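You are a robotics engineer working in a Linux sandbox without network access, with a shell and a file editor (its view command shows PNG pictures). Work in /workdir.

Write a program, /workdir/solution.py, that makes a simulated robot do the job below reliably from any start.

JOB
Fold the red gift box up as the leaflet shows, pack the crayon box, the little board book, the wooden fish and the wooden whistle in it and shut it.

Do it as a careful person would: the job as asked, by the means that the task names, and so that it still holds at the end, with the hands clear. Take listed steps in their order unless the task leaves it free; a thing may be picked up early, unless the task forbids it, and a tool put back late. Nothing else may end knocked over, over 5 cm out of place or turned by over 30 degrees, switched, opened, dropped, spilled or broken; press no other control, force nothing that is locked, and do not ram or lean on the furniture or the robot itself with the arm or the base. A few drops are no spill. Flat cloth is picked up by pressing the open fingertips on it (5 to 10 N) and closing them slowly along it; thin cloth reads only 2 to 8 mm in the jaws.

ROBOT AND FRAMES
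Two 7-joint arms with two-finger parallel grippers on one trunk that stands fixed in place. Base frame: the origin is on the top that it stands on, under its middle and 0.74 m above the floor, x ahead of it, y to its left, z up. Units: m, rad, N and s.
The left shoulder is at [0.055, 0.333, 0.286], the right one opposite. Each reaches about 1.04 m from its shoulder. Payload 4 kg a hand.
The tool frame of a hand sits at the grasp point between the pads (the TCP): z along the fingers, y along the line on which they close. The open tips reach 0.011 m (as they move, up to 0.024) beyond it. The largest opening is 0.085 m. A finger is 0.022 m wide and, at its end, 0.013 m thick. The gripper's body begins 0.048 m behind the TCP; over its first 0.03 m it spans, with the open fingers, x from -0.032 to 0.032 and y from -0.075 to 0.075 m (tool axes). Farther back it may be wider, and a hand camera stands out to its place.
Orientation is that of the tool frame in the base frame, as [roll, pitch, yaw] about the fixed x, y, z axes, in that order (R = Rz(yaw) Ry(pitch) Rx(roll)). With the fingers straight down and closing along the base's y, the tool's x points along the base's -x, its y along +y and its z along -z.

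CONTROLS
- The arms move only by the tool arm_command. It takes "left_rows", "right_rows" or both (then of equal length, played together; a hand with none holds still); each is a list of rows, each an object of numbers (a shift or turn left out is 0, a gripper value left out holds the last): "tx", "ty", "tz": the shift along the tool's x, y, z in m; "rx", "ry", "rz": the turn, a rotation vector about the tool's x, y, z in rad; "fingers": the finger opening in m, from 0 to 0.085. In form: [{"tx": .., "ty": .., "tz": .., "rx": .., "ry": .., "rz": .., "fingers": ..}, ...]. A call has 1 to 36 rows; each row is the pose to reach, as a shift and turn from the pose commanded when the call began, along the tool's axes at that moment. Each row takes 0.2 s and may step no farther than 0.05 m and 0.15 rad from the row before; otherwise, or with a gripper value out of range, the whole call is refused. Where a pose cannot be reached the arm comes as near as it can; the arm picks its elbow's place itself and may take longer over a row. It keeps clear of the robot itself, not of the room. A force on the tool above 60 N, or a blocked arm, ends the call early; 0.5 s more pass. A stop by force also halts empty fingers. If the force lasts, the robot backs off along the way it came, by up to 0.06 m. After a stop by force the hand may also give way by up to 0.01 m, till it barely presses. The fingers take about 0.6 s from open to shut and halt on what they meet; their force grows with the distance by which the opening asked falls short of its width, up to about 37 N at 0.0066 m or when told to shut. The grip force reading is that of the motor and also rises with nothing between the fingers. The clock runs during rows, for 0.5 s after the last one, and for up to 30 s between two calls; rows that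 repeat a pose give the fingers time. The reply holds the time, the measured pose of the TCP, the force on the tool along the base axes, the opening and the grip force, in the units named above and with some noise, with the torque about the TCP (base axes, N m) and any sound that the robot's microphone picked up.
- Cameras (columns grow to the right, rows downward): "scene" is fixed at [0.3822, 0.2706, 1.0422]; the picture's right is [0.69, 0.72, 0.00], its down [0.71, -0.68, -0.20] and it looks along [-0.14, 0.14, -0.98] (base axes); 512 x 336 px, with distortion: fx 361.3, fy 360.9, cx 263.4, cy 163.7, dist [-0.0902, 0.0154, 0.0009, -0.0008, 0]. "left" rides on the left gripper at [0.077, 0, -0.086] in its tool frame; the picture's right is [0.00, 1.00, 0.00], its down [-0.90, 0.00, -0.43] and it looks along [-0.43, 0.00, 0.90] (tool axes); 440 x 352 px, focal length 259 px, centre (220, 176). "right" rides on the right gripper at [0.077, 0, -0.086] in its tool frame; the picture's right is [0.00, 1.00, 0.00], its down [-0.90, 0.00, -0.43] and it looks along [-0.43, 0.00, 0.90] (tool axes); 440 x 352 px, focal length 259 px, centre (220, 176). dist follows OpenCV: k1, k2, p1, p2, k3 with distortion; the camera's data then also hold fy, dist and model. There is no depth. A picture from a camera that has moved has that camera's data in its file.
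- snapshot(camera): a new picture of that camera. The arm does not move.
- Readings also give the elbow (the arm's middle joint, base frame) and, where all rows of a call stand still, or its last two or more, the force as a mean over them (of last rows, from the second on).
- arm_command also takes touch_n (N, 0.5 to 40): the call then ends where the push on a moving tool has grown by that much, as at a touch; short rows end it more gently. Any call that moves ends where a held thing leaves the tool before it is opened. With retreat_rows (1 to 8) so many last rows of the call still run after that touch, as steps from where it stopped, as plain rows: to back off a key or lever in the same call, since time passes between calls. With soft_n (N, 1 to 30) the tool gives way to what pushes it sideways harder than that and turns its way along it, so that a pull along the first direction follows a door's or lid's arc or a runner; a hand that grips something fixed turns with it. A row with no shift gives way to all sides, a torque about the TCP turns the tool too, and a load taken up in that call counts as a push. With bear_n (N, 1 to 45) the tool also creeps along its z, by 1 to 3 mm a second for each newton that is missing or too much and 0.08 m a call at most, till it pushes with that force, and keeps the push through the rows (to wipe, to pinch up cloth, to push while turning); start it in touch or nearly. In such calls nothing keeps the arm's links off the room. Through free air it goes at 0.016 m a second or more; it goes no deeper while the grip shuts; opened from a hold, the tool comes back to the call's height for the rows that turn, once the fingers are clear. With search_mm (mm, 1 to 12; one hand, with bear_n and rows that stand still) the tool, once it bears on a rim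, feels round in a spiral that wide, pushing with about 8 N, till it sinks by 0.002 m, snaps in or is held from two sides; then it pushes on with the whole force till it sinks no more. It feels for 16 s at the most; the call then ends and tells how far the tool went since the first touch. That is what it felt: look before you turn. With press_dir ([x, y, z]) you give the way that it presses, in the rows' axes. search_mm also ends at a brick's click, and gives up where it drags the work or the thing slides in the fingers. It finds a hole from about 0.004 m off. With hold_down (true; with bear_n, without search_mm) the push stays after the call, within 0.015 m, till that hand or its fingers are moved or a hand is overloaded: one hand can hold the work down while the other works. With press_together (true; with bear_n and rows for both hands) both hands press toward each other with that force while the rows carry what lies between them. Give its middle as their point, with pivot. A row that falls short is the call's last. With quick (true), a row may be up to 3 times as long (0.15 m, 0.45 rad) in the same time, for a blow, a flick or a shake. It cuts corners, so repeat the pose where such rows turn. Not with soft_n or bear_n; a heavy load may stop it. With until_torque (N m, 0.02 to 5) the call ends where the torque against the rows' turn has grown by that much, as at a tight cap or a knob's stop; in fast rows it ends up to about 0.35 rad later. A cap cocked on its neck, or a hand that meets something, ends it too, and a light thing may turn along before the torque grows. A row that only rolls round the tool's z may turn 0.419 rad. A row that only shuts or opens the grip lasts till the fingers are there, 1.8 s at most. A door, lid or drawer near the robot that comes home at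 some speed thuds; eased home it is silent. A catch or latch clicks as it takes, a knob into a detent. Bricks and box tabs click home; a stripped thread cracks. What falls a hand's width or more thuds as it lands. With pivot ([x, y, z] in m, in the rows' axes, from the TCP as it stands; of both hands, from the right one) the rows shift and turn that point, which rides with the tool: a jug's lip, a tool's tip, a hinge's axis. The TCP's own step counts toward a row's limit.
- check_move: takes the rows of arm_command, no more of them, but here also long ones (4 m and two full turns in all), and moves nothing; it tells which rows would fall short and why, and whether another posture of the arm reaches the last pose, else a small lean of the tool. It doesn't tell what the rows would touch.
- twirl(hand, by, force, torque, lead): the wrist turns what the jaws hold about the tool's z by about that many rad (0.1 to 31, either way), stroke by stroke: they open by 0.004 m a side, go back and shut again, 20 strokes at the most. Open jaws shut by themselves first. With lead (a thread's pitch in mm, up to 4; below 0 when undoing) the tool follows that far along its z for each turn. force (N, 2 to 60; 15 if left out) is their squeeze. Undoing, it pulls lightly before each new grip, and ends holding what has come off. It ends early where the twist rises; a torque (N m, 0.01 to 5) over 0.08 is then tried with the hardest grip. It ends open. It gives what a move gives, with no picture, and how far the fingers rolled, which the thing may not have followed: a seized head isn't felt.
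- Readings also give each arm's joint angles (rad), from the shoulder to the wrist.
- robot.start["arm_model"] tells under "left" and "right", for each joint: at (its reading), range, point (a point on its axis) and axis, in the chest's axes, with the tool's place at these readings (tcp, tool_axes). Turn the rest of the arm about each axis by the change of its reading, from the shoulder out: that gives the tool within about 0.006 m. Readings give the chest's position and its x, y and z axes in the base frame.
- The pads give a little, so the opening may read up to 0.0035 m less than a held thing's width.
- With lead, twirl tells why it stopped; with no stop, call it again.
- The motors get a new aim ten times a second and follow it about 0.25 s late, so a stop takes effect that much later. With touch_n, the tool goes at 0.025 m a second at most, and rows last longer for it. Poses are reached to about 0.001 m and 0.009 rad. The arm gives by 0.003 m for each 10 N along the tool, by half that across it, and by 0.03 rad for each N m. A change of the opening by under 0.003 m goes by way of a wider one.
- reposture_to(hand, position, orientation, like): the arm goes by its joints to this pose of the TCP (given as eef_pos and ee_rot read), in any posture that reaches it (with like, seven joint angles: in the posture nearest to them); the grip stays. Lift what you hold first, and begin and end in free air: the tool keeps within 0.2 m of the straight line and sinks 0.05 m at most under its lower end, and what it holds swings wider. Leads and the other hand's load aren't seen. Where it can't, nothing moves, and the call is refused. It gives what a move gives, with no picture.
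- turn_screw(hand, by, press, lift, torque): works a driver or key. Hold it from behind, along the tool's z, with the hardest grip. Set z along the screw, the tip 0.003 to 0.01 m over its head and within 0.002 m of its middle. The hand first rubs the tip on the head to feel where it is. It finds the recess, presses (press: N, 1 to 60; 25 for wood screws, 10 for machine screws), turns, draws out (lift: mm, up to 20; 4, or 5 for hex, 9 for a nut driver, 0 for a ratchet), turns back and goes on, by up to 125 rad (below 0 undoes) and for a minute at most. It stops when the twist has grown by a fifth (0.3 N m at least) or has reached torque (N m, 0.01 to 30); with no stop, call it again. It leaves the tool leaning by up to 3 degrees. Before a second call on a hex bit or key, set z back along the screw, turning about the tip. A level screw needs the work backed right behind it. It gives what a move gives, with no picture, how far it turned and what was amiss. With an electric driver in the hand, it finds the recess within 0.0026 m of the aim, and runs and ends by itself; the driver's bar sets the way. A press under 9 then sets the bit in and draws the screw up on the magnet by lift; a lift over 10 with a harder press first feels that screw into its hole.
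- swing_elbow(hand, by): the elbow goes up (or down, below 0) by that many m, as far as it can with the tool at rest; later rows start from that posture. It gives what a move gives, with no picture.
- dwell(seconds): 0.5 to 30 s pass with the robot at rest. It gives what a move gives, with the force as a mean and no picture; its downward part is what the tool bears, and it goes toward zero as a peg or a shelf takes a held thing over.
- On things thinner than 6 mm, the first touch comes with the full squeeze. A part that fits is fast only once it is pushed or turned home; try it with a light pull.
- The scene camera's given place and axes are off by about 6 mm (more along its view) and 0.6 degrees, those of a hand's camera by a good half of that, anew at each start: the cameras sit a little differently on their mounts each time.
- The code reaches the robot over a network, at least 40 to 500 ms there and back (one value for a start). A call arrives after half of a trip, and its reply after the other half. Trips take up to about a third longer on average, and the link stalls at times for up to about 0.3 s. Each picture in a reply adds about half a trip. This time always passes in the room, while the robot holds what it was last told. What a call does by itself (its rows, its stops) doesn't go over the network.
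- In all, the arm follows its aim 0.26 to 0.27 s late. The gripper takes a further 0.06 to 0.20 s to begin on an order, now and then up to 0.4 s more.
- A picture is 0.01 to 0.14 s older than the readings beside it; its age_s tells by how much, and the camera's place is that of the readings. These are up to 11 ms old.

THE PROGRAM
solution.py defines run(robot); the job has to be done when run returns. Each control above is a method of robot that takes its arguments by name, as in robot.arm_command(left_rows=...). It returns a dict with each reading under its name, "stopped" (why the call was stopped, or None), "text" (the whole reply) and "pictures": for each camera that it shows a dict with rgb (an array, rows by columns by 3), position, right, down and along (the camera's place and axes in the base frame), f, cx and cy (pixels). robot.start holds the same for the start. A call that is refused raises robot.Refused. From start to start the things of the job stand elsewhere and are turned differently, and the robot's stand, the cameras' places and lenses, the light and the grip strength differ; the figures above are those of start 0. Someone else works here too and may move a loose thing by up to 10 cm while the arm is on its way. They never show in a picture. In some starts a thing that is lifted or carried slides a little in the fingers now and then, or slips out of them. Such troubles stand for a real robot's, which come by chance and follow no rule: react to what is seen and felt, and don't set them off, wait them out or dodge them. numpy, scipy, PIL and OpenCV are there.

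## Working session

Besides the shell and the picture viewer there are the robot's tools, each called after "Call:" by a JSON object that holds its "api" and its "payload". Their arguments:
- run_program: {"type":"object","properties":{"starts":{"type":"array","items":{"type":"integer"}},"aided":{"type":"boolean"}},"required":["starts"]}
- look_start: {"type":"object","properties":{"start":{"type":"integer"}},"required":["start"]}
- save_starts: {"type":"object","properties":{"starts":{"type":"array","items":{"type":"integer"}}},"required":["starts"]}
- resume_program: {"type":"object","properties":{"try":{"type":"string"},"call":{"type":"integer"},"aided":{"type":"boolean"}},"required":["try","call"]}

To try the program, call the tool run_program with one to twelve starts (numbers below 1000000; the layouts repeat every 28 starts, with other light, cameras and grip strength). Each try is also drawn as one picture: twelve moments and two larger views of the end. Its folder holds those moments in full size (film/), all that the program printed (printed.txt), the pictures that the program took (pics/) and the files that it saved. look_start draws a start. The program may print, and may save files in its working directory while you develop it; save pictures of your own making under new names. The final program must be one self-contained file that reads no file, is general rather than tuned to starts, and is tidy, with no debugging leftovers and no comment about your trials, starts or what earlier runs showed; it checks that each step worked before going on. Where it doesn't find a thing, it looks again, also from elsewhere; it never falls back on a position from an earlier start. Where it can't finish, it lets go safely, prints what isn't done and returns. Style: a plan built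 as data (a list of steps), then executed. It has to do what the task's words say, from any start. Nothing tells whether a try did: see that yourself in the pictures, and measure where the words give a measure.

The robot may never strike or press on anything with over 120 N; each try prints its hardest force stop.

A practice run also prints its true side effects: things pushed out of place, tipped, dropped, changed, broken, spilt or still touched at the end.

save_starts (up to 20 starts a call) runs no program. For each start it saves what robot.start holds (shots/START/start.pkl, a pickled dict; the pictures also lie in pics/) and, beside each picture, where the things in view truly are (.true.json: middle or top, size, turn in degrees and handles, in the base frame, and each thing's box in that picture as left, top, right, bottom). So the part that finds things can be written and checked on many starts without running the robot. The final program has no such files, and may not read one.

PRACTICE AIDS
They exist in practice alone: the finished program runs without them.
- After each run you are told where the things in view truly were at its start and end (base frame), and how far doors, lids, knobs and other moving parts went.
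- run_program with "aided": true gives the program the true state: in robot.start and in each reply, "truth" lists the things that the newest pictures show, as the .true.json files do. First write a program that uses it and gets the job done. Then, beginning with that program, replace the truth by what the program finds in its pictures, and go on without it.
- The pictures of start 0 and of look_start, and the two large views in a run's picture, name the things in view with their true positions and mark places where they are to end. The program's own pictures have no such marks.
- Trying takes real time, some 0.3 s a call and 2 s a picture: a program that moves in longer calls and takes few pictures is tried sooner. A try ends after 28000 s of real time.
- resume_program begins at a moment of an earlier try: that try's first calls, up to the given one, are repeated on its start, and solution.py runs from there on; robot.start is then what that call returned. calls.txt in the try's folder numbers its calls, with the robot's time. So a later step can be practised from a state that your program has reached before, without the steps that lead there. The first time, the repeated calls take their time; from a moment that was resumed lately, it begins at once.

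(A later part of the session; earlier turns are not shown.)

```bash
cd /workdir && cat parts/5_sight.py; ls runs/084_start153/pics | grep png | sed -n 75,100p | tr '\n' ' '; cat t15.py | head -40; cat mont2.py
```

```text
# ------------------------------------------------------------------------------------------------ seeing
LENS_DOUBT = vec(0.004, 0.004, 0.005, 0.008, 0.008, 0.008, 0.02)  # a hand camera's shift, turn (rad) and scale
LEAST_ANGLE = -35  # no crease rests farther backward
TABLE_TO_FINGERS = vec(0.93, 1.01, 1.08)  # the table's red, green and blue over those of the fingers, at equal brightness


def disk(radius):
    return cv2.getStructuringElement(cv2.MORPH_ELLIPSE, (2 * radius + 1, 2 * radius + 1))


def morph(mask, operation, radius):
    return cv2.morphologyEx(mask.astype(np.uint8), operation, disk(radius)) > 0


def table_tint(rgb):
    """About how a hand camera tints the table, judged by the black fingers at the foot of its picture."""
    foot = np.float32(rgb[-60:]) + 4
    fingers = foot[foot.sum(-1) <= np.percentile(foot.sum(-1), 15)].mean(0)
    return np.float32(fingers / fingers.mean() * TABLE_TO_FINGERS)


class Picture:
    """A hand camera's picture, its pixels sorted by what they show. If the table shows, it renews the camera's cast."""

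    def __init__(self, data, lens, cast, robot_balls, robot_radii):
        self.lens, self.position, self.f = lens, vec(*data["position"]), data["f"]
        self.axes, self.centre = np.array([data["right"], data["down"], data["along"]]).T, vec(data["cx"], data["cy"])
        rgb = cv2.GaussianBlur(np.float32(data["rgb"]), (0, 0), 0.7) + 4
        tint = rgb / rgb.mean(-1, keepdims=True)
        pale = (np.ptp(tint / cast, axis=-1) < 0.22) & (rgb.mean(-1) > 70)
        if pale.mean() > 0.08:
            cast[:] = np.median(tint[pale], 0)
        rgb /= cast
        self.hue, self.saturation, value = np.moveaxis(cv2.cvtColor(rgb, cv2.COLOR_RGB2HSV), -1, 0)
        self.seen = ~self.robot_mask((value < 62) & (self.saturation < 0.35), robot_balls, robot_radii)
        self.floor = self.coloured((14, 45))
        self.plain = (self.saturation < 0.2) & (cv2.morphologyEx(np.log(value), cv2.MORPH_GRADIENT, disk(1)) < 0.13)
        self.red = (rgb[..., 0] - 2 * rgb[..., 1] + rgb[..., 2]) / rgb.sum(-1) > 0.17
        self.gay = morph(morph((self.saturation > 0.22) & ~self.red, cv2.MORPH_OPEN, 1), cv2.MORPH_CLOSE, 4)
        gaps, _ = ndimage.label(~self.red)
        self.card = self.red | (np.bincount(gaps.ravel()) < 500)[gaps]
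        beyond = ndimage.distance_transform_edt(~self.card) - ndimage.distance_transform_edt(self.card)
        self.beyond = cv2.GaussianBlur(beyond - 0.5 * np.sign(beyond), (0, 0), 0.8)

    def robot_mask(self, dark, balls, radii):
        dark[:int(self.centre[1])] = False
        mask = morph(morph(dark, cv2.MORPH_OPEN, 2), cv2.MORPH_DILATE, 9).astype(np.uint8)
        ring = np.array([heading(angle) for angle in range(0, 360, 30)])
        for ball, radius in zip(balls, radii):
            sight = unit(ball - self.position)
            if (ball - self.position) @ self.axes[:, 2] > 1.5 * radius:
                side = unit(np.cross(sight, self.axes[:, 1]))
                outline = self.pixels(ball + 1.15 * radius * ring @ np.array([side, np.cross(sight, side), sight]))
                cv2.fillConvexPoly(mask, np.int32(outline), 1)
        return mask > 0

    def coloured(self, hues):
        return (self.hue > hues[0]) & (self.hue < hues[1]) & (self.saturation > 0.27)

    def pixels(self, points):
        local = ((points - self.position) @ self.axes - self.lens[:3]) @ matrix(self.lens[3:6])
        return self.centre + self.f * (1 + self.lens[6]) * local[..., :2] / np.maximum(local[..., 2:], 1e-3)

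    def at(self, image, pixels):
        """A mask's values at pixels, and False outside the picture."""
        column, row = np.moveaxis(np.round(pixels).astype(int), -1, 0)
        inside = (column >= 2) & (column < image.shape[1] - 2) & (row >= 2) & (row < image.shape[0] - 2)
        return image[row * inside, column * inside] & inside

    def faces(self, place, angles):
        """Each panel's turn and shift in the base frame, for the one of its two faces that this picture shows."""
        faces = {}
        for name, (R, p) in folded(angles).items():
            R, p = place.R @ R, place.point(p)
            faces[name] = R, p + THICK * R[:, 2] * ((self.position - p) @ R[:, 2] > 0)
        return faces

    def silhouette(self, faces):
        mask = np.zeros(self.card.shape, np.uint8)
        for name, (R, p) in faces.items():
            cv2.fillPoly(mask, [np.int32(np.clip(self.pixels(CARD[name].outline @ R.T + p), -4000, 4000) * 16)], 1, shift=4)
        return mask > 0

    def contour(self, place, angles):
        """For each panel, the points of its rim that lie on the card's silhouette and in plain view."""
        faces = self.faces(place, angles)
        outside = ~morph(self.silhouette(faces), cv2.MORPH_CLOSE, 2) & self.seen
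        chosen = {}
        for name, (R, p) in faces.items():
            points, normals = RIMS[name]
            pixels = self.pixels(points @ R.T + p)
            outward = unit(self.pixels((points + 0.001 * normals) @ R.T + p) - pixels)
            chosen[name] = points[self.at(self.seen, pixels - 3 * outward) & self.at(outside, pixels + 2.5 * outward)]
        return chosen

    def errors(self, place, angles, contour):
        """How many pixels the contour's points lie beyond the red that the picture shows."""
        points = np.concatenate([contour[name] @ R.T + p for name, (R, p) in self.faces(place, angles).items()])
        return ndimage.map_coordinates(self.beyond, self.pixels(points).T[::-1], order=1, mode="nearest")


def share(pictures, points, masks):
    """At each point, the share of the pictures with it in view in which it lies on the mask; and their number."""
    hits, views = np.zeros(points.shape[:-1]), np.zeros(points.shape[:-1])
    for picture, mask in zip(pictures, masks):
        pixels = picture.pixels(points)
        hits += picture.at(mask & picture.seen, pixels)
        views += picture.at(picture.seen, pixels)
    return hits / np.maximum(views, 1), views


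def search_card(pictures, near, radius, angles):
    """The place within a radius of a point at which the card covers the most red and the least else."""
    steps = np.arange(-radius, radius + 0.001, 0.02)
    places = np.array([(near[0] + x, near[1] + y, yaw) for x in steps for y in steps for yaw in range(0, 360, 10)])
    red, views = share(pictures, at_places(places, card_points(angles, rims=False)[::2]), [p.card for p in pictures])
    return Place(*places[np.argmax(((red - 0.4) * (views > 0)).sum(1))])


def fit_card(pictures, place, angles, doubts, lenses=(), place_doubt=0.05):
    """Bring the card's silhouette onto the pictures by its place, the angles in doubt and any lenses given.

    Gives the place, the angles and the share of the silhouette that then lies on an edge of the red.
    """
    first = np.r_[place.numbers, [angles.get(name, 0.0) for name in doubts], np.ravel(lenses)]
    doubt = np.r_[place_doubt, place_doubt, 400 * place_doubt, list(doubts.values()), np.tile(LENS_DOUBT, len(lenses))]

    def unpack(offsets):
        numbers = first + offsets * doubt
        for lens, values in zip(lenses, numbers[3 + len(doubts):].reshape(-1, 7)):
            lens[:] = values
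        return Place(*numbers[:3]), {**angles, **dict(zip(doubts, np.maximum(numbers[3:], LEAST_ANGLE)))}

    def errors(offsets):
        state = unpack(offsets)
        return np.concatenate([picture.errors(*state, contour) for picture, contour in zip(pictures, contours)])

    offsets = np.zeros(len(first))
    for scale in (14, 10, 7, 5, 3.5, 2.5, 2, 1.5, 1.2, 1, 1):
        state = unpack(offsets)
        contours = [picture.contour(*state) for picture in pictures]
        error = errors(offsets)
        slope = np.array([(errors(offsets + step) - error) / 0.01 for step in 0.01 * np.eye(len(first))]).T
        weight = 0.25 / scale / (1 + (error / (1.5 * scale)) ** 2) ** 2
        offsets -= np.linalg.solve(slope.T * weight @ slope + np.eye(len(first)), slope.T * weight @ error + offsets)
    error = errors(offsets)
    return *unpack(offsets), (np.abs(error) < 2.5).sum() / max(len(error), 25)


def mismatch(pictures, place, angles):
    """How many pixels are red and not the card's, or the card's and not red."""
    return sum(morph((picture.silhouette(picture.faces(place, angles)) != picture.card) & picture.seen, cv2.MORPH_OPEN, 1).sum()
               for picture in pictures)


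def grid(low, high, cell, z=0.0):
    """The points (rows along x, columns along y, 3) of a level grid."""
    xs, ys = (np.arange(low[k], high[k], cell) for k in (0, 1))
    return np.stack(np.broadcast_arrays(xs[:, None], ys[None], z), -1)


def stamp(outline, yaw, cell, half):
    """A flat outline, turned, as a mask of 2 * half + 1 cells each way."""
    mask = np.zeros((2 * half + 1, 2 * half + 1), np.uint8)
    corners = (outline @ turn(Z, yaw).T)[:, 1::-1] / cell + half
    return cv2.fillPoly(mask, [np.int32(np.round(corners * 16))], 1, shift=4) > 0


def search_toy(pictures, masks, colours, name, points, handicap, turn_step):
    """The place on a grid at which a toy's outline best fills the masks and the masks of its colour; and how well.

    The grid lies under the toy. A point of it is filled where the masks cover it both there and at the toy's top.
    """
    cell, top = points[1, 0, 0] - points[0, 0, 0], points + (TOY_HEIGHT - 0.001) * Z
    colour = np.float32(share(pictures, top, colours)[0])
    filled = np.float32(np.minimum(share(pictures, top, masks)[0], share(pictures, points + 0.001 * Z, masks)[0]))
    best = -np.inf, None
    for yaw in range(0, 360, turn_step):
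        inside = stamp(TOYS[name].outline, yaw, cell, int(0.06 / cell))
        ring = morph(inside, cv2.MORPH_DILATE, max(2, round(0.005 / cell))) & ~inside
        kernel = np.float32(inside / inside.sum() - ring / ring.sum())
        own, solid = (cv2.filter2D(image, -1, kernel, borderType=cv2.BORDER_CONSTANT) for image in (colour, filled))
        score = np.minimum(0.25 * own + 0.75 * solid, 3 * own) - handicap
        if score.max() > best[0]:
            best = score.max(), Place(*points.reshape(-1, 3)[np.argmax(score), :2], yaw)
    return best[::-1]


483_left.png 490_left.png 497_right.png 500_right.png 504_left.png 508_left.png 517_left.png 519_left.png 526_left.png 528_left.png 531_left.png 535_left.png 539_left.png 541_left.png 544_right.png 547_right.png 550_right.png 554_right.png 557_right.png 562_right.png 565_right.png 573_left.png 576_left.png 579_left.png 583_left.png 588_left.png from t6 import *
import glob,re,json,os
from PIL import Image
def pics_of(run):
    f=[n for n in glob.glob(f'runs/{run}/pics/*.json') if not n.split('/')[-1].startswith('000') and 'true' not in n]
    return sorted(f,key=lambda n:int(n.split('/')[-1].split('_')[0]))
CASTS={}
def cast_of(n,h): return CASTS.setdefault((os.path.dirname(n),h),table_tint(np.array(Image.open(os.path.dirname(n)+f"/000_{h}.png").convert("RGB"))))
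def pic(n,lens):
    d=json.load(open(n)); d['rgb']=np.array(Image.open(n[:-5]+'.png').convert('RGB')); d.setdefault('f',d.get('fx'))
    h='left' if 'left' in n.split('/')[-1] else 'right'; return Picture(d,lens[h],cast_of(n,h),[],[])
def cases(k):
    for f in sorted(glob.glob(f'runs/0[6-9]*/state_{k}.pkl')):
        run=f.split('/')[1]; log=open(f'runs/{run}/log.txt').read()
        m=re.search(rf'END {k} True.*pics (\d+)',log)
        if not m or 'STEP 0' not in log: continue
        d,rd,aim=load_state(run,k); n=pics_of(run)[int(m.group(1))-1]
        if os.path.exists(n[:-5]+'.png') and 'packed' in d: yield run,d,n
if __name__=='__main__':
  name='wooden fish'
  for k in (8,9):
    for run,d,n in cases(k):
        p=pic(n,d['lens']); box=d['place']; floor=grid(box.p-0.13,box.p+0.13,0.001,THICK)
        inb=(np.abs(box.local(floor)[...,:2])<(0.09,0.055)).all(-1); out=[]
        for hues in ((13,35),(10,30),(8,27)):
            colour=p.coloured(hues)&~p.red; patch=morph(colour,cv2.MORPH_CLOSE,5); patch2=morph(morph(colour,cv2.MORPH_OPEN,2),cv2.MORPH_CLOSE,3)
            for q in (patch,patch2):
                pl,s=search_toy([p],[q],[q],name,floor+TOY_HEIGHT*Z,1.0*~inb,6); out.append('%.2f'%s)
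        print(k,run,n.split('/')[-1],out,np.round(1000*box.local(pl.p)[:2]),flush=True)
import sys,glob
from PIL import Image
f=sorted(glob.glob(f'/workdir/runs/{sys.argv[1]}/pics/*.png'),key=lambda n:int(n.split('/')[-1].split('_')[0]))
f=[f[int(k)] for k in sys.argv[2:]]
print([n.split('/')[-1] for n in f])
W=Image.new('RGB',(440*3,352*((len(f)+2)//3)))
for k,n in enumerate(f): W.paste(Image.open(n),(440*(k%3),352*(k//3)))
W.save('/workdir/v/a.png')
```

```bash
cd /workdir && python mont2.py 084_start153 466 473 475 478 500 503 2>&1 | tail -2
```

```text
       ~^^^^^^^^
IndexError: list index out of range
```

```bash
cd /workdir && ls runs/084_start153/pics | grep png | sed -n 66,80p | tr '\n' ' '; python mont2.py 084_start153 73 74 75 76 77 78; grep -n "pics" runs/084_start153/log.txt | tail -3; grep -n "whistle" runs/084_start153/trace.txt | tail -3 | cut -c1-400
```

```text
429_left.png 437_right.png 439_right.png 442_left.png 445_left.png 459_left.png 464_left.png 476_right.png 478_right.png 483_left.png 490_left.png 497_right.png 500_right.png 504_left.png 508_left.png ['478_right.png', '483_left.png', '490_left.png', '497_right.png', '500_right.png', '504_left.png']
143:[392] END 8 True cpu 17 pics 66 t 1194
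162:[452] END 9 True cpu 22 pics 76 t 1352
242:[713] END 10 False cpu 121 pics 144 t 2127
```

View /workdir/v/a.png

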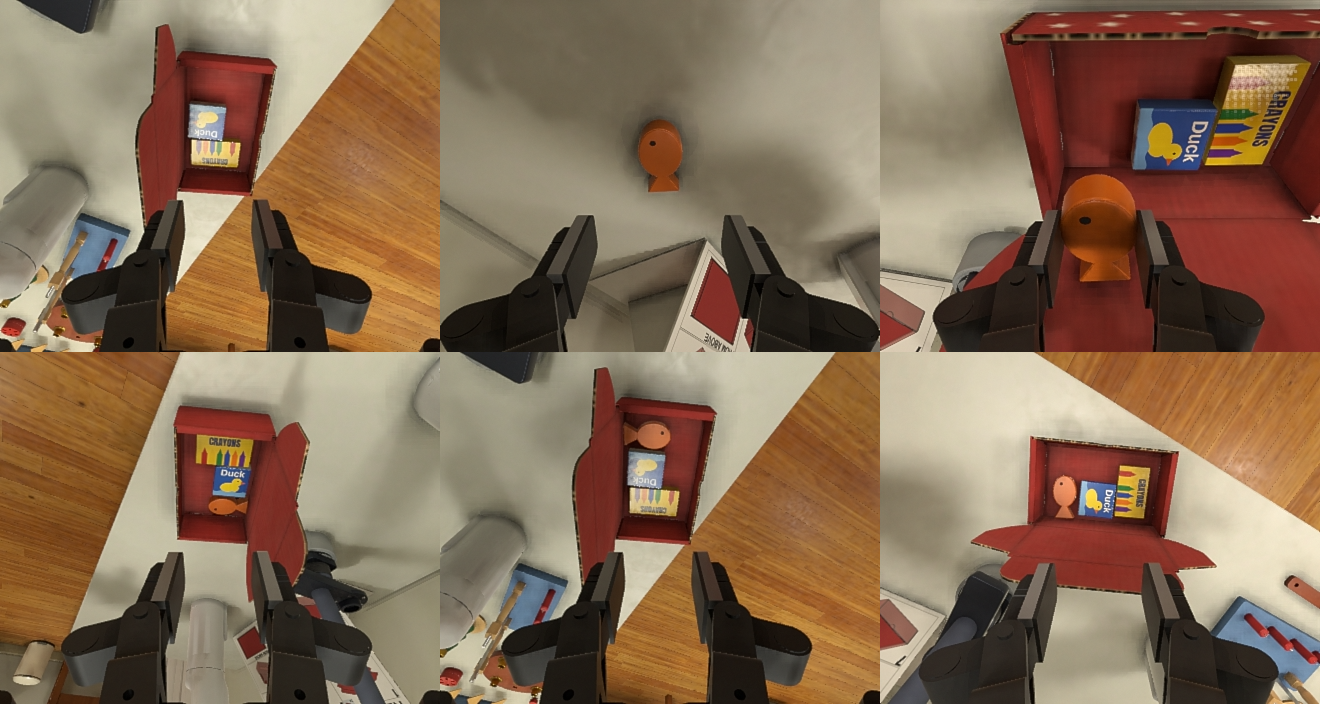

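```bash
cd /workdir && python mont2.py 084_start153 80 81 82 83 91 92
```

```text
['517_left.png', '519_left.png', '526_left.png', '528_left.png', '554_right.png', '557_right.png']
```

View /workdir/v/a.png

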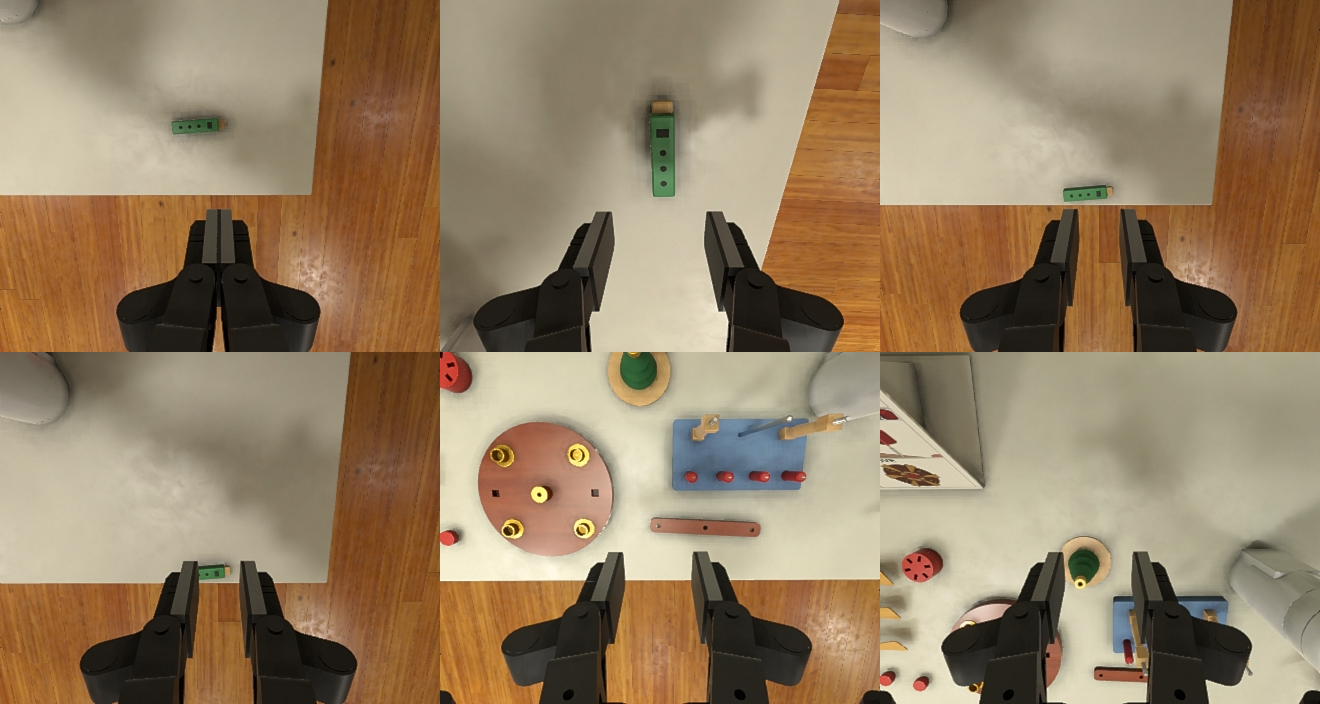

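```bash
cd /workdir && head -3 runs/084_start156/trace.txt | cut -c1-300; grep -n "^\[43[6-9]\]\|^\[44[0-4]\]\|^43[6-9] \|^44[0-4] " runs/084_start156/trace.txt | cut -c1-330; cat harness.py; cat parts/3_arm.py | head -50; cat parts/1_geometry.py | sed -n 60,172p
```

```text
[23] l -103 77 291 o85.3 F(0 0 0) Fo(0 1 0)   0.5 -0.4 -0.5
[24] l -100 77 289 o85.3 F(0 -1 0) Fo(0 0 0)   0.5 -0.4 -0.5
[26] l -61 -171 328 o85.3 F(1 0 0) Fo(0 1 1)   0.5 -0.4 -0.5
315:[436] r 45 -29 114 o0.0 F(0 -1 0) Fo(0 -1 0)   -0.9 -0.1 0.0
316:[438] r 46 -30 45 o0.0 F(-1 0 -1) Fo(0 0 0)   -0.9 -0.1 0.0
317:[439] r 47 -29 34 o0.0 F(0 0 2) Fo(0 1 0)   -0.9 -0.1 0.0 STOP
318:[440] r 47 -29 33 o0.0 F(-2 0 3) Fo(-1 0 0)   -0.9 -0.1 0.0
319:[441] r 48 -29 33 o0.0 F(-1 2 3) Fo(0 0 0)   -0.9 -0.1 0.0
320:[442] r 34 -31 33 o0.0 F(2 -1 3) Fo(0 0 0)   9.1 0.9 1.0
321:[443] r 32 -31 113 o0.0 F(0 -1 -1) Fo(-1 1 0)   9.1 0.9 1.0
322:[444] r -122 5 276 o0.0 F(0 0 0) Fo(0 1 0)   9.1 0.9 1.0
"""dev wrapper: logs to log.txt in the run folder, saves state_<step>.pkl for resuming"""
import sys,time,pickle,traceback,builtins
sys.path.insert(0,'/workdir')
import gift as G
from gift import *
np.set_printoptions(precision=4,suppress=True,linewidth=220)
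NAMES={'crayon box':'crayon box','board book':'little board book','wooden fish':'wooden fish','wooden whistle':'wooden whistle'}
LOG=None; SPY=None
def log(*a):
    LOG.write(f'[{SPY.n}] '+' '.join(str(x) for x in a)+'\n'); LOG.flush()
def short(k): return ''.join(w[0] for w in k.split()) if isinstance(k,str) else ('r' if k[1]>0 else 'l')+''.join(w[0] for w in k[0].split())
def angs(A,m=2.5): return ' '.join(f'{short(k)}={v:.0f}' for k,v in A.items() if abs(v)>=m)
class Spy:
    def __init__(s,robot,n=0):
        s.r=robot; s.start=robot.start; s.Refused=robot.Refused; s.n=n; s.T={}; s.note(robot.start); s.npic=0
    def note(s,r):
        for t in (r.get('truth') or []): s.T[t['name'].replace('red gift box ','')]=t
    def __getattr__(s,name):
        def f(**k):
            r=getattr(s.r,name)(**k); s.n+=1; s.note(r)
            if name=='snapshot': s.npic+=1
            if name in ('arm_command','dwell') and JOB and JOB[0].eyes.place is not None: trace(s,r,k)
            if r.get('stopped') and 'touch_n' not in k: log('   STOP',r['stopped'][:110])
            for l in r['text'].split('\n'):
                if 'short' in l: log('   SHORT',l[:220])
                if 'heard' in l: log('   SOUND',l[:100])
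            return r
        return f
    def place(s,near=None):
        if 'red gift box' not in s.T: return None
        b=s.T['red gift box']; y=b['yaw']
        if near is not None and abs(wrap(y-near.numbers[2]))>90: y+=180
        return Place(*b['centre'][:2],y)
    def now(s): return ' '.join(''.join(w[0] for w in n.split())+'=%d'%round(t['now']) for n,t in s.T.items() if 'now' in t and abs(t['now'])>2.5)
    def err(s,P):
        T=s.place(P)
        return '' if T is None else 'err(u,v,yaw) %.1f %.1f %.1f'%(*(1000*T.local(P.p)[:2]),wrap(P.numbers[2]-T.numbers[2]))
JOB=[];TR=None;LASTT={}
def trace(s,r,k):
    P=JOB[0].eyes.place; h='left' if 'left_rows' in k else 'right' if 'right_rows' in k else LASTT.get('h','left'); LASTT['h']=h
    R=Rotation.from_euler('xyz',r[h+'_ee_rot']).as_matrix(); o=max(r[h+'_opening'],0); tip=P.local(vec(*r[h+'_eef_pos'])+R[:,2]*reach(min(o,.085)))
    ch=[]
    for w in [''.join(x[0] for x in n.split())+'=%d'%round(t['now']) for n,t in s.T.items() if 'now' in t]:
        a,v=w.split('=')
        if abs(LASTT.get(a,0)-int(v))>1: ch.append(w); LASTT[a]=int(v)
    F=lambda h: ' '.join('%d'%round(x) for x in vec(*r[h+'_contact_force'])@P.R)
    TR.write('[%d] %s %s o%.1f F(%s) Fo(%s) %s %s%s\n'%(s.n,h[0],' '.join('%.0f'%(1000*x) for x in tip),1000*o,F(h),F(other(h)),' '.join(ch),s.err(P)[12:],' STOP' if r.get('stopped') else '')); TR.flush()
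def after(cls,name,say):
    f=getattr(cls,name)
    def g(self,*a,**k):
        t=time.process_time()
        try: r=f(self,*a,**k)
        except Failed:
            if name=='check_box': log('  FAILED check_box',say(self,None,*a))
            raise
        m=say(self,r,*a)
        if m is not None: log(' ',name,m,'(%.0fs)'%(time.process_time()-t) if time.process_time()-t>5 else '')
        return r
    setattr(cls,name,g)
def toyerr(name,P):
    t=SPY.T.get(NAMES[name])
    if P is None: return f'{name} none'
    return f'{name} {P.numbers}'+('' if t is None else ' err %.1f %.1f yaw %.0f'%(*(1000*P.local(vec(*t['centre']))[:2]),wrap(2*(P.numbers[2]-t['yaw']))/2))
LASTA={}
def diff(now):
    out=[]
    for w in now.split():
        k,v=w.split('=')
        if abs(LASTA.get(k,0)-int(v))>2: out.append(w); LASTA[k]=int(v)
    return ' '.join(out)
TN={'front':'front wall','back':'back wall','lid':'lid','tuck':'tuck flap','front ear':'front ear','back ear':'back ear','wing':'lid wing','outer':'outer wall','top':'wall top','inner':'inner wall'}
def TRUE(k):
    n=TN[k] if isinstance(k,str) else ('right ' if k[1]>0 else 'left ')+TN[k[0]]
    return SPY.T.get(n,{}).get('now',0)
def hook():
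    G.print=lambda *a: (log('PRINT',*a),builtins.print(*a))
    after(Eyes,'look',lambda e,r,*a: f'{np.round(e.place.numbers,3)} {SPY.err(e.place)} | {angs({k:v for k,v in r.items() if abs(v-TRUE(k))>6},0)} | T {diff(SPY.now())}')
    after(Eyes,'survey',lambda e,r: f'{e.place.numbers} {SPY.err(e.place)} sides {[(round(float(np.degrees(np.arctan2(o[1],o[0])))),round(float(d),3)) for o,d in e.room.sides]}')
    after(Eyes,'spot_toy',lambda e,r,p,name,*a: toyerr(name,r)+' scores %s'%np.round(SCORES[-2:],2))
    after(Eyes,'check_box',lambda e,r,h: f'q={FITS[-1][2]:.2f} d={np.round(1000*e.place.local(FITS[-1][0].p)[:2],1)} {wrap(FITS[-1][0].numbers[2]-e.place.numbers[2]):.1f} {SPY.err(e.place)}')
    def dev(b,h): return norm(b.arm[h].posture(*b.pose(h)[:2])[1]-b.last[h+'_elbow'])
    cl=Body.call
    def call(b,name,**k):
        d0={h:dev(b,h) for h in HANDS}; r=cl(b,name,**k)
        for h in HANDS:
            if abs(dev(b,h)-d0[h])>0.03 and ELBOW: log('     elbow',name[:5],h[0],'%.2f->%.2f'%(d0[h],dev(b,h)),'J3 %.2f J6 %.2f J7 %.2f'%tuple(b.last[h+'_joint angles'][i] for i in (2,5,6)))
        return r
    Body.call=call
    tv=Body.travel
    def travel(b,h,goal,*a,**k):
        try: return tv(b,h,goal,*a,**k)
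        except Failed as e: log('   TRAVELFAIL',h,np.round(goal.p,3),'j0 %.0f'%np.degrees(b.arm[h].chart(goal)[4]),'from',np.round(b.pose(h).p,3),'other',np.round(b.pose(other(h)).p,3),e); raise
    Body.travel=travel
    after(Body,'wait',lambda b,r,s: f'{s} '+diff(SPY.now()) if s>2 else None)
    after(Planner,'destination',lambda p,r,*a: '%.2f '%r[0]+' ; '.join(f'{h} {len(pl)} -> {pl[-1].numbers}' for h,_,pl in r[1] or []))
    after(Planner,'setting_aside',lambda p,r,n,*a: f'{n} {r[0]:.2f} {r[1].hand} {r[1].way[1].p}')
    ss=G.slot_shifts
    def slot_shifts(*a):
        r=ss(*a); log('  slot_shifts',[np.round(1000*x).tolist() for x in r]); return r
    G.slot_shifts=slot_shifts
    after(Job,'put_down',lambda j,r,*a: None if r else 'MET SOMETHING')
    after(Planner,'drawing',lambda p,r,*a: f'{r[0]:.2f} {r[1]} lean {np.degrees(np.arccos(-r[2][1].R[2,2])):.0f} by {r[3]}')
    after(Eyes,'toy_in_box',lambda e,r,n: f'{n} {e.packed[n].numbers if r else None} score {SCORES[-1]:.2f} true '+(str(SPY.place(e.place).local(vec(*SPY.T[NAMES[n]]["centre"]))) if NAMES[n] in SPY.T else ''))
    after(Job,'draw_packed',lambda j,r,n,by: f'{n} by {1000*by} -> '+' ; '.join(f'{k[-4:]} {1000*p.p[:2]} T {1000*SPY.place(j.eyes.place).local(vec(*SPY.T[NAMES[k]]["centre"]))[:2]}' for k,p in j.eyes.packed.items()))
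    after(Job,'holds',lambda j,r,h,n: f'{r} {j.body.opening(h):.4f}')
    after(Job,'nip',lambda j,r,h: f'{h} {j.body.opening(h):.4f}')
    def chosen(j,r,states,rate):
        here=j.eyes.place.numbers[None]
        return f'{here[0]} {r[0]} cost {rate(here)[0][0]:.2f} lying {j.planner.lying(here,states)[0]:.2f}'
    after(Job,'bring_box',chosen)
    st,mm,fc=G.search_toy,G.mismatch,G.fit_card
    def search_toy(*a,**k):
        r=st(*a,**k); SCORES.append(r[1]); return r
    def mismatch(*a):
        r=mm(*a); MIS.append(int(r)); return r
    def fit(p,pl,A,*a,**k):
        r=fc(p,pl,A,*a,**k); FITS.append(r)
        if len(p)>1: log('      fit q=%.2f mis=%d'%(r[2],mm(p,*r[:2])),angs({k:v for k,v in r[1].items() if abs(v-A.get(k,0))>4}))
        return r
    G.search_toy,G.mismatch,G.fit_card=search_toy,mismatch,fit
ELBOW=False;FITS=[];SCORES=[];MIS=[]
KEEP=('cast','packed','lens','place','angles','toys','overview','ours')
def save(job,name):
    e=job.eyes; d={k:getattr(e,k) for k in KEEP}; ov=d.pop('overview'); import os,gzip
    if not os.path.exists('overview.gz'): pickle.dump(ov[-2:],gzip.open('overview.gz','wb',1))
    pickle.dump((d,e.room.__dict__,job.body.aim,SPY.n,SPY.T),gzip.open(name,'wb',1))
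def restore(job,path):
    import gzip,os; d,room,aim,n,T=pickle.load(gzip.open(path,'rb')); d['overview']=pickle.load(gzip.open(os.path.dirname(path)+'/overview.gz','rb')); job.eyes.__dict__.update(d); job.room.__dict__.update(room); job.body.aim={h:opened(job.body.pose(h),aim[h].opening) for h in HANDS}; SPY.n=n; SPY.T={**T,**SPY.T}
def begin(robot,state=None):
    global LOG,SPY,TR
    TR=open('trace.txt','w')
    LOG=open('log.txt','w'); SPY=Spy(robot); hook()
    if state and 'arm_model' not in robot.start:
        SPY.start=dict(pickle.load(open('/workdir/shots/0/start.pkl','rb')),**robot.start)
    job=Job(SPY); JOB.append(job)
    if state: restore(job,'/workdir/runs/'+state)
    return job,SPY
def steps(job,first=0,last=99):
    for k,step in list(enumerate(G.PLAN))[first:last+1]:
        t=time.process_time(); log('STEP',k,step.name)
        try: ok=G.carry_out(job,step)
        except Exception: log(traceback.format_exc()); raise
        log('END',k,ok,'cpu %.0f'%(time.process_time()-t),'pics',SPY.npic,'t %.0f'%job.body.last['time_s'])
        if not ok: print('FAILED at',k,step.name); return False
        save(job,f'state_{k}.pkl')
    return True
def verbose(job,names=None):
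    b=job.body; f=b.play
    def play(hand,poses,**o):
        r=f(hand,poses,**o); P=job.eyes.place; p=b.pose(hand); tip=P.local(p.p+p.R[:,2]*reach(p.opening))
        now=' '.join(w for w in SPY.now().split() if names is None or w.split('=')[0] in names)
        t=SPY.T.get('red gift box')
        log('    ',hand[0],'tip',np.round(1000*tip,1),'o %.1f'%(1000*b.opening(hand)),'F',np.round(b.force(hand)@P.R,0),'Fo',np.round(b.force(other(hand))@P.R,0),now,SPY.err(P),t and t['tilt']); return r
    b.play=play
def verbose_in(job,step_idx,names):
    """log the moves of the working hand during one step's perform"""
    f=job.perform
    def perform(*a):
        old=job.body.play; verbose(job,names)
        try: return f(*a)
        finally: job.body.play=old
    job.perform=perform
def fine(job):
    """one call per waypoint"""
    b=job.body; m=b.move
    def move(hand,way,step=0.045,carrying=False):
        if len(way)<14 and step<0.02:
            for p in way: m(hand,[p],step,carrying)
        else: m(hand,way,step,carrying)
    b.move=move
# ------------------------------------------------------------------------------------------------ the arms
UPPER_ARM, FOREARM, WRIST = 0.421, 0.3144, 0.3095
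BASE_RADIUS = 0.06
HAND_BALLS = np.array([  # tool x, y, z and radius
    [0, 0, -0.005, 0.026], [0, 0.05, -0.02, 0.02], [0, -0.05, -0.02, 0.02], [0, 0.055, -0.055, 0.024],
    [0, -0.055, -0.055, 0.024], [0, 0.055, -0.085, 0.024], [0, -0.055, -0.085, 0.024], [0, 0, -0.075, 0.04],
    [0, 0, -0.12, 0.045], [0, 0, -0.17, 0.046], [0, 0, -0.22, 0.046], [0, 0, -0.27, 0.05], [0.077, 0, -0.1, 0.026],
    [0.06, 0.025, -0.165, 0.025], [0.06, -0.025, -0.165, 0.025], [-0.042, 0, -0.105, 0.026]])
FORE_BALLS, UPPER_BALLS = np.linspace(0, 1, 6), vec(0.85, 0.65, 0.45, 0.25)
RADII = np.r_[HAND_BALLS[:, 3], np.full(len(FORE_BALLS) + len(UPPER_BALLS), 0.056)]
STRAY = 0.035 * np.r_[np.zeros(len(HAND_BALLS)), FORE_BALLS, UPPER_BALLS]  # how far the balls may be from where they are planned
OUTER = len(HAND_BALLS) + 3  # the balls of the hand, the wrist and half of the forearm


class Arm:
    """One arm with its elbow up: what it reaches and where its links then are."""

    def __init__(self, start, hand):
        model, chest = start["arm_model"][hand], np.array(start["chest axes"]).T
        foot, shoulder = (chest @ point + start["chest position"] for point in model["point"][:2])
        self.shoulder = vec(foot[0], foot[1], shoulder[2])
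        self.limit = np.array(model["range"])[:, 1]
        self.senses = np.where(np.arange(7) % 2, 1.0, np.sign(model["axis"][0][2]))

    def posture(self, P, R):
        """Joint angles (rad), elbow and wrist for tool poses P (..., 3) and R (..., 3, 3)."""
        wrist = P - WRIST * R[..., 2]
        d, along = norm(wrist - self.shoulder), unit(wrist - self.shoulder)
        side = unit(np.cross(Z, along))
        c = np.clip((UPPER_ARM ** 2 + d ** 2 - FOREARM ** 2) / (2 * UPPER_ARM * d), -1, 1)[..., None]
        upper = c * along + np.sqrt(1 - c ** 2) * np.cross(along, side)
        elbow = self.shoulder + UPPER_ARM * upper
        fore, ahead = unit(wrist - elbow), np.cross(side, Z)
        M = np.stack([np.cross(side, fore), side, fore], -2) @ R
        bend = (d ** 2 - UPPER_ARM ** 2 - FOREARM ** 2) / (2 * UPPER_ARM * FOREARM)
        joints = [np.arctan2(ahead[..., 1], ahead[..., 0]), np.arctan2((upper * ahead).sum(-1), upper[..., 2]), 0 * d,
                  np.arccos(np.clip(bend, -1, 1)), np.arctan2(M[..., 1, 2], M[..., 0, 2]),
                  np.arccos(np.clip(M[..., 2, 2], -1, 1)), np.arctan2(M[..., 2, 1], M[..., 2, 0])]
        return np.stack(joints, -1), elbow, wrist

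    def balls(self, P, R, elbow):
        """The centres (..., n, 3) of the balls that cover the hand and the links."""
        wrist = P - WRIST * R[..., 2]
        links = [wrist + (elbow - wrist) * t for t in FORE_BALLS]
        links += [self.shoulder + (elbow - self.shoulder) * t for t in UPPER_BALLS]
        hand = P[..., None, :] + HAND_BALLS[:, :3] @ np.swapaxes(R, -1, -2)
        return np.concatenate([hand, np.stack(links, -2)], -2)

    def along(self, P, R):
        """At each pose of ways (..., n, 3): the slack (rad) to joint limits and singular postures, and the balls."""

def matrix(vectors):
    """The rotations of rotation vectors (..., 3) in rad."""
    vectors = np.array(vectors, float)
    return Rotation.from_rotvec(vectors.reshape(-1, 3)).as_matrix().reshape(*vectors.shape, 3)


def rotvec(R):
    return Rotation.from_matrix(R).as_rotvec()


def turn(axis, degrees):
    return matrix(np.radians(degrees)[..., None] * axis)


def other(hand):
    return HANDS[1 - HANDS.index(hand)]


def tool(camera_side, toward=X, lean=0.0):
    """Tool axes: the fingers down, the camera on the given side, the wrist then leaned toward a direction."""
    return turn(unit(np.cross(Z, toward)), lean) @ np.stack([camera_side, np.cross(-Z, camera_side), -Z], 1)


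def reach(opening):
    """How far the fingertips stand out beyond the TCP."""
    return np.sqrt(0.057 ** 2 - (opening / 2 - 0.0058) ** 2) - 0.0328


def tips(point, R, opening=0.0, edge=0):
    """The pose with the middle of the fingertips, or their edge on the tool's +x or -x side, at a point."""
    return Pose(point - R @ vec(0.011 * edge, 0, reach(opening)), R, opening)


def finger_ends(pose, back=0.0):
    """The corners (4, 3) of the fingers' backs at their tips, or so far behind them."""
    return pose.p + np.array([(x, y * (pose.opening / 2 + 0.006), reach(pose.opening) - back) for x in (-0.011, 0.011) for y in (-1, 1)]) @ pose.R.T


def shifted(pose, by):
    return pose._replace(p=pose.p + by)


def raised(pose, by=0.08):
    return shifted(pose, by * Z)


def drawn_back(pose, by):
    return shifted(pose, -by * pose.R[:, 2])


def opened(pose, opening):
    return pose._replace(opening=opening)


def spun(way):
    """The same way with the camera on the other side."""
    return [pose._replace(R=pose.R * vec(-1, -1, 1)) for pose in way]


def arrays(way):
    return np.array([pose.p for pose in way]), np.array([pose.R for pose in way])


def densify(way, step=0.045, angle=0.135):
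    """The poses along a way after its first, no farther apart than a step and an angle (rad)."""
    poses = []
    for a, b in zip(way, way[1:]):
        twist = rotvec(a.R.T @ b.R)
        count = max(1, int(np.ceil(max(norm(b.p - a.p) / step, norm(twist) / angle))))
        poses += [Pose(a.p + (b.p - a.p) * t, a.R @ matrix(twist * t), b.opening) for t in np.arange(1, count + 1) / count]
    return poses


def thinned(way, step, angle):
    """A way without the poses that lie within a step and an angle (rad) of the one before."""
    kept = way[:1]
    for pose in way[1:-1]:
        if norm(pose.p - kept[-1].p) > step or norm(rotvec(kept[-1].R.T @ pose.R)) > angle:
            kept.append(pose)
    return kept + way[1:][-1:]


class Place:
    """A frame on the table: a thing's middle and its turn."""

    def __init__(self, x, y, yaw):
        self.numbers = vec(x, y, wrap(yaw))
        self.p, self.R = vec(x, y, 0), turn(Z, yaw)

    def point(self, local):
        return local @ self.R.T + self.p

    def local(self, point):
        return (point - self.p) @ self.R

    def pose(self, pose):
        return Pose(self.point(pose.p), self.R @ pose.R, pose.opening)

    def way(self, poses):
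        return [self.pose(pose) for pose in poses]


def at_places(places, points):
    """Points (n, 3) of a thing's frame in the base frame, for each of its places (m, 3)."""
    return points @ np.swapaxes(turn(Z, places[:, 2]), 1, 2) + (places * vec(1, 1, 0))[:, None]


def way_at_places(places, way):
    P, R = arrays(way)
    return at_places(places, P), turn(Z, places[:, 2])[:, None] @ R
```

```bash
cd /workdir && for s in 156 162 158 142 144 148 161 163; do echo == $s; n=$(grep -m1 "END 10" runs/084_start$s/log.txt | sed 's/\[\([0-9]*\)\].*/\1/'); m=$(grep -m1 "END 11" runs/084_start$s/log.txt | sed 's/\[\([0-9]*\)\].*/\1/'); awk -v n=$n -v m=$m '{k=substr($1,2)+0; if(k>n && k<m && $5<50) print}' runs/084_start$s/trace.txt | cut -c1-120; done; cat parts/2_card.py | sed -n 60,97p
```

```text
== 156
[438] r 46 -30 45 o0.0 F(-1 0 -1) Fo(0 0 0)   -0.9 -0.1 0.0
[439] r 47 -29 34 o0.0 F(0 0 2) Fo(0 1 0)   -0.9 -0.1 0.0 STOP
[440] r 47 -29 33 o0.0 F(-2 0 3) Fo(-1 0 0)   -0.9 -0.1 0.0
[441] r 48 -29 33 o0.0 F(-1 2 3) Fo(0 0 0)   -0.9 -0.1 0.0
[442] r 34 -31 33 o0.0 F(2 -1 3) Fo(0 0 0)   9.1 0.9 1.0
[454] r 45 -30 46 o0.0 F(1 0 -1) Fo(0 1 0)   -1.0 0.4 0.1
[455] r 47 -30 34 o0.0 F(0 0 1) Fo(-1 0 1)   -1.0 0.4 0.1 STOP
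[456] r 48 -31 33 o0.0 F(-2 1 3) Fo(-1 1 1)   -1.0 0.4 0.1
[457] r 48 -31 33 o0.0 F(0 1 3) Fo(0 0 0)   -1.0 0.4 0.1
[458] r 48 -31 33 o0.0 F(-1 0 3) Fo(0 0 0)   -1.0 0.4 0.1
[459] r 48 -31 33 o0.0 F(-2 0 5) Fo(1 0 0)   -1.0 0.4 0.1
[460] r 34 -31 33 o0.0 F(2 -1 4) Fo(-1 0 1)   7.9 -0.2 1.1
[473] l -53 9 46 o0.0 F(0 -1 0) Fo(-1 0 0)   -0.8 0.3 -0.0
[474] l -54 8 23 o0.0 F(0 -1 0) Fo(0 0 1)   -0.8 0.3 -0.0 STOP
[475] l -55 7 23 o0.0 F(1 -1 4) Fo(0 1 0)   0.1 -0.2 -0.0
[476] l -50 8 23 o0.0 F(-1 0 3) Fo(0 0 0)   0.1 -0.2 -0.0
[490] r 45 -30 44 o0.0 F(0 0 0) Fo(1 0 1)   -0.6 -0.1 0.0
[491] r 46 -29 34 o0.0 F(0 1 1) Fo(0 0 0)   -0.6 -0.1 0.0 STOP
[492] r 46 -30 34 o0.0 F(1 2 3) Fo(1 0 0)   -0.6 -0.1 0.0
[493] r 30 -30 34 o0.0 F(1 -1 2) Fo(0 0 0)   3.0 0.2 1.0
== 162
[500] r 54 27 45 o0.3 F(0 0 0) Fo(0 1 0)   -0.2 2.1 -0.2
[501] r 53 28 23 o0.3 F(0 0 2) Fo(-1 0 0)   -0.2 2.1 -0.2 STOP
[502] r 53 28 23 o0.3 F(1 1 3) Fo(0 -1 0)   -0.2 2.1 -0.2
[503] r 53 28 23 o0.3 F(0 1 5) Fo(0 -1 0)   -0.2 2.1 -0.2
[504] r 65 28 23 o0.3 F(-3 0 6) Fo(1 0 0)   -9.7 1.2 -0.2
== 158
[538] r -49 5 45 o0.2 F(1 -1 0) Fo(0 0 1)   0.6 -1.8 -0.3
[539] r -49 3 23 o0.2 F(0 0 0) Fo(0 -1 0)   0.6 -1.8 -0.3 STOP
[540] r -49 3 23 o0.2 F(0 1 3) Fo(-1 1 0)   0.6 -1.8 -0.3
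[541] r -49 3 23 o0.2 F(0 1 2) Fo(0 0 0)   0.6 -1.8 -0.3
[542] r -49 3 23 o0.2 F(0 1 10) Fo(1 1 0)   0.6 -1.8 -0.3
[543] r -59 1 22 o0.2 F(3 0 10) Fo(0 0 0)   3.7 -1.8 -0.3
[559] r -58 4 44 o0.2 F(0 0 0) Fo(0 0 0)   -0.6 -0.9 0.4
[560] r -56 -0 23 o0.2 F(0 0 1) Fo(0 1 1)   1.6 -1.1 0.4 STOP
[561] r -55 -0 23 o0.2 F(0 1 3) Fo(1 0 0)   1.6 -1.1 0.4
[562] r -55 -0 23 o0.2 F(0 1 5) Fo(0 0 0)   1.6 -1.1 0.4
[563] r -51 -1 23 o0.2 F(-2 0 6) Fo(-1 1 0)   0.4 -0.5 0.4
== 142
[453] r 55 15 44 o0.0 F(0 1 -1) Fo(0 0 0)   -0.5 1.0 -0.2
[454] r 55 16 23 o0.0 F(-1 1 0) Fo(0 0 0)   -0.5 1.0 -0.2 STOP
[455] r 55 15 23 o0.0 F(0 1 5) Fo(0 -1 0)   -0.5 1.0 -0.2
[456] r 66 14 23 o0.0 F(-2 1 2) Fo(0 0 0)   -11.4 0.8 -0.2
[468] l -54 7 45 o0.0 F(1 1 0) Fo(0 0 1)   -0.7 0.7 -0.2
[469] l -53 8 23 o0.0 F(1 1 1) Fo(1 0 0)   -0.7 0.7 -0.2 STOP
[470] l -55 9 23 o0.0 F(1 -1 4) Fo(-1 -1 0)   -0.7 0.7 -0.2
[471] l -51 9 23 o0.0 F(-2 0 3) Fo(2 -1 1)   -0.7 0.7 -0.2
== 144
[431] l -49 6 46 o0.0 F(1 -1 -1) Fo(0 0 0)   -0.7 0.5 -0.4
[432] l -49 6 23 o0.0 F(0 1 1) Fo(0 0 1)   -0.7 0.5 -0.4 STOP
[433] l -49 5 23 o0.0 F(-1 0 3) Fo(0 0 -1)   -0.7 0.5 -0.4
[434] l -49 5 23 o0.0 F(0 1 3) Fo(0 0 0)   -0.7 0.5 -0.4
[435] l -60 5 23 o0.0 F(2 0 5) Fo(0 0 0)   5.6 0.7 0.6
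== 148
[499] r 28 -29 45 o0.0 F(0 0 0) Fo(0 0 0)   -0.0 -1.9 -0.3
[500] r 29 -29 33 o0.0 F(0 1 1) Fo(-1 0 0)   -0.0 -1.9 -0.3 STOP
[501] r 29 -29 33 o0.0 F(-1 1 4) Fo(0 0 0)   -0.0 -1.9 -0.3
[502] r 49 -46 31 o0.0 F(0 0 0) Fo(0 1 0)   -11.0 8.2 -0.3
== 161
[550] l 27 -29 47 o0.1 F(0 -1 1) Fo(-1 0 0)   -0.5 -0.8 -0.6
[551] l 24 -33 34 o0.1 F(0 -1 0) Fo(0 0 0)   -0.8 -2.2 -0.6 STOP
[552] l 24 -33 33 o0.1 F(0 0 3) Fo(0 0 1)   -0.8 -2.2 -0.6
[553] l 25 -35 32 o0.1 F(-1 -1 1) Fo(1 0 0)   -0.8 -2.2 -0.6
[554] l 24 -32 32 o0.1 F(-1 -2 3) Fo(0 1 0)   -0.3 -3.0 -0.6
[555] l 24 -33 32 o0.1 F(1 -1 4) Fo(0 0 -1)   -0.3 -3.0 -0.6
[556] l 44 -49 30 o0.1 F(0 1 0) Fo(-1 1 -1)   -2.7 4.8 0.4
== 163
[416] l 57 13 44 o0.0 F(0 0 0) Fo(0 0 0)   -1.3 -0.4 0.2
[417] l 56 14 23 o0.0 F(1 0 1) Fo(-1 0 0)   -1.3 -0.4 0.2 STOP
[418] l 56 14 23 o0.0 F(2 -1 5) Fo(1 1 0)   -1.3 -0.4 0.2
[419] l 67 15 23 o0.0 F(-2 0 3) Fo(-1 -1 0)   -11.6 -0.2 -0.8
def folded(angles):
    """Each panel's turn and shift in the box's frame, with the creases bent by these angles."""
    bends = matrix([CARD[name].axis * np.radians(angles.get(name, 0.0)) for name in CREASES])
    frames = {"base": (np.eye(3), np.zeros(3))}
    for name, bend in zip(CREASES, bends):
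        R, p = frames[CARD[name].parent]
        frames[name] = R @ bend, R @ (CARD[name].hinge - bend @ CARD[name].hinge) + p
    return frames


def card_points(angles, rims=True):
    """Points on the folded card in the box's frame."""
    return np.concatenate([(np.r_[SURFACES[name], RIMS[name][0][::2]] if rims else SURFACES[name]) @ R.T + p
                           for name, (R, p) in folded(angles).items()])


TOY_HEIGHT = 0.017
Toy = namedtuple("Toy", "hues outline width")


def toy(hues, half):
    """A toy by its range of hues and half of its outline in mm: x along it, y across it, 0 where it is gripped."""
    outline = np.pad(half + [(x, -y) for x, y in half[::-1]], ((0, 0), (0, 1))) / 1000
    return Toy(hues, outline, 2 * outline[:, 1].max())


TOYS = {"crayon box": toy((38, 62), [(-39, 23), (39, 23)]),
        "board book": toy((190, 240), [(-27, 27), (27, 27)]),
        "wooden fish": toy((13, 35), [(-39, 14), (-24, 6), (-12, 15), (2, 18), (15, 15), (27, 4)]),
        "wooden whistle": toy((95, 170), [(-41, 10), (41, 10)])}


def toy_points(name, place):
    """Points all over a toy's top."""
    edge = np.r_[TOYS[name].outline, rim(TOYS[name].outline, 0.008)[0]]
    return place.point(np.r_[edge, 0.7 * edge, 0.35 * edge[::2], [0 * Z]] + TOY_HEIGHT * Z)
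```

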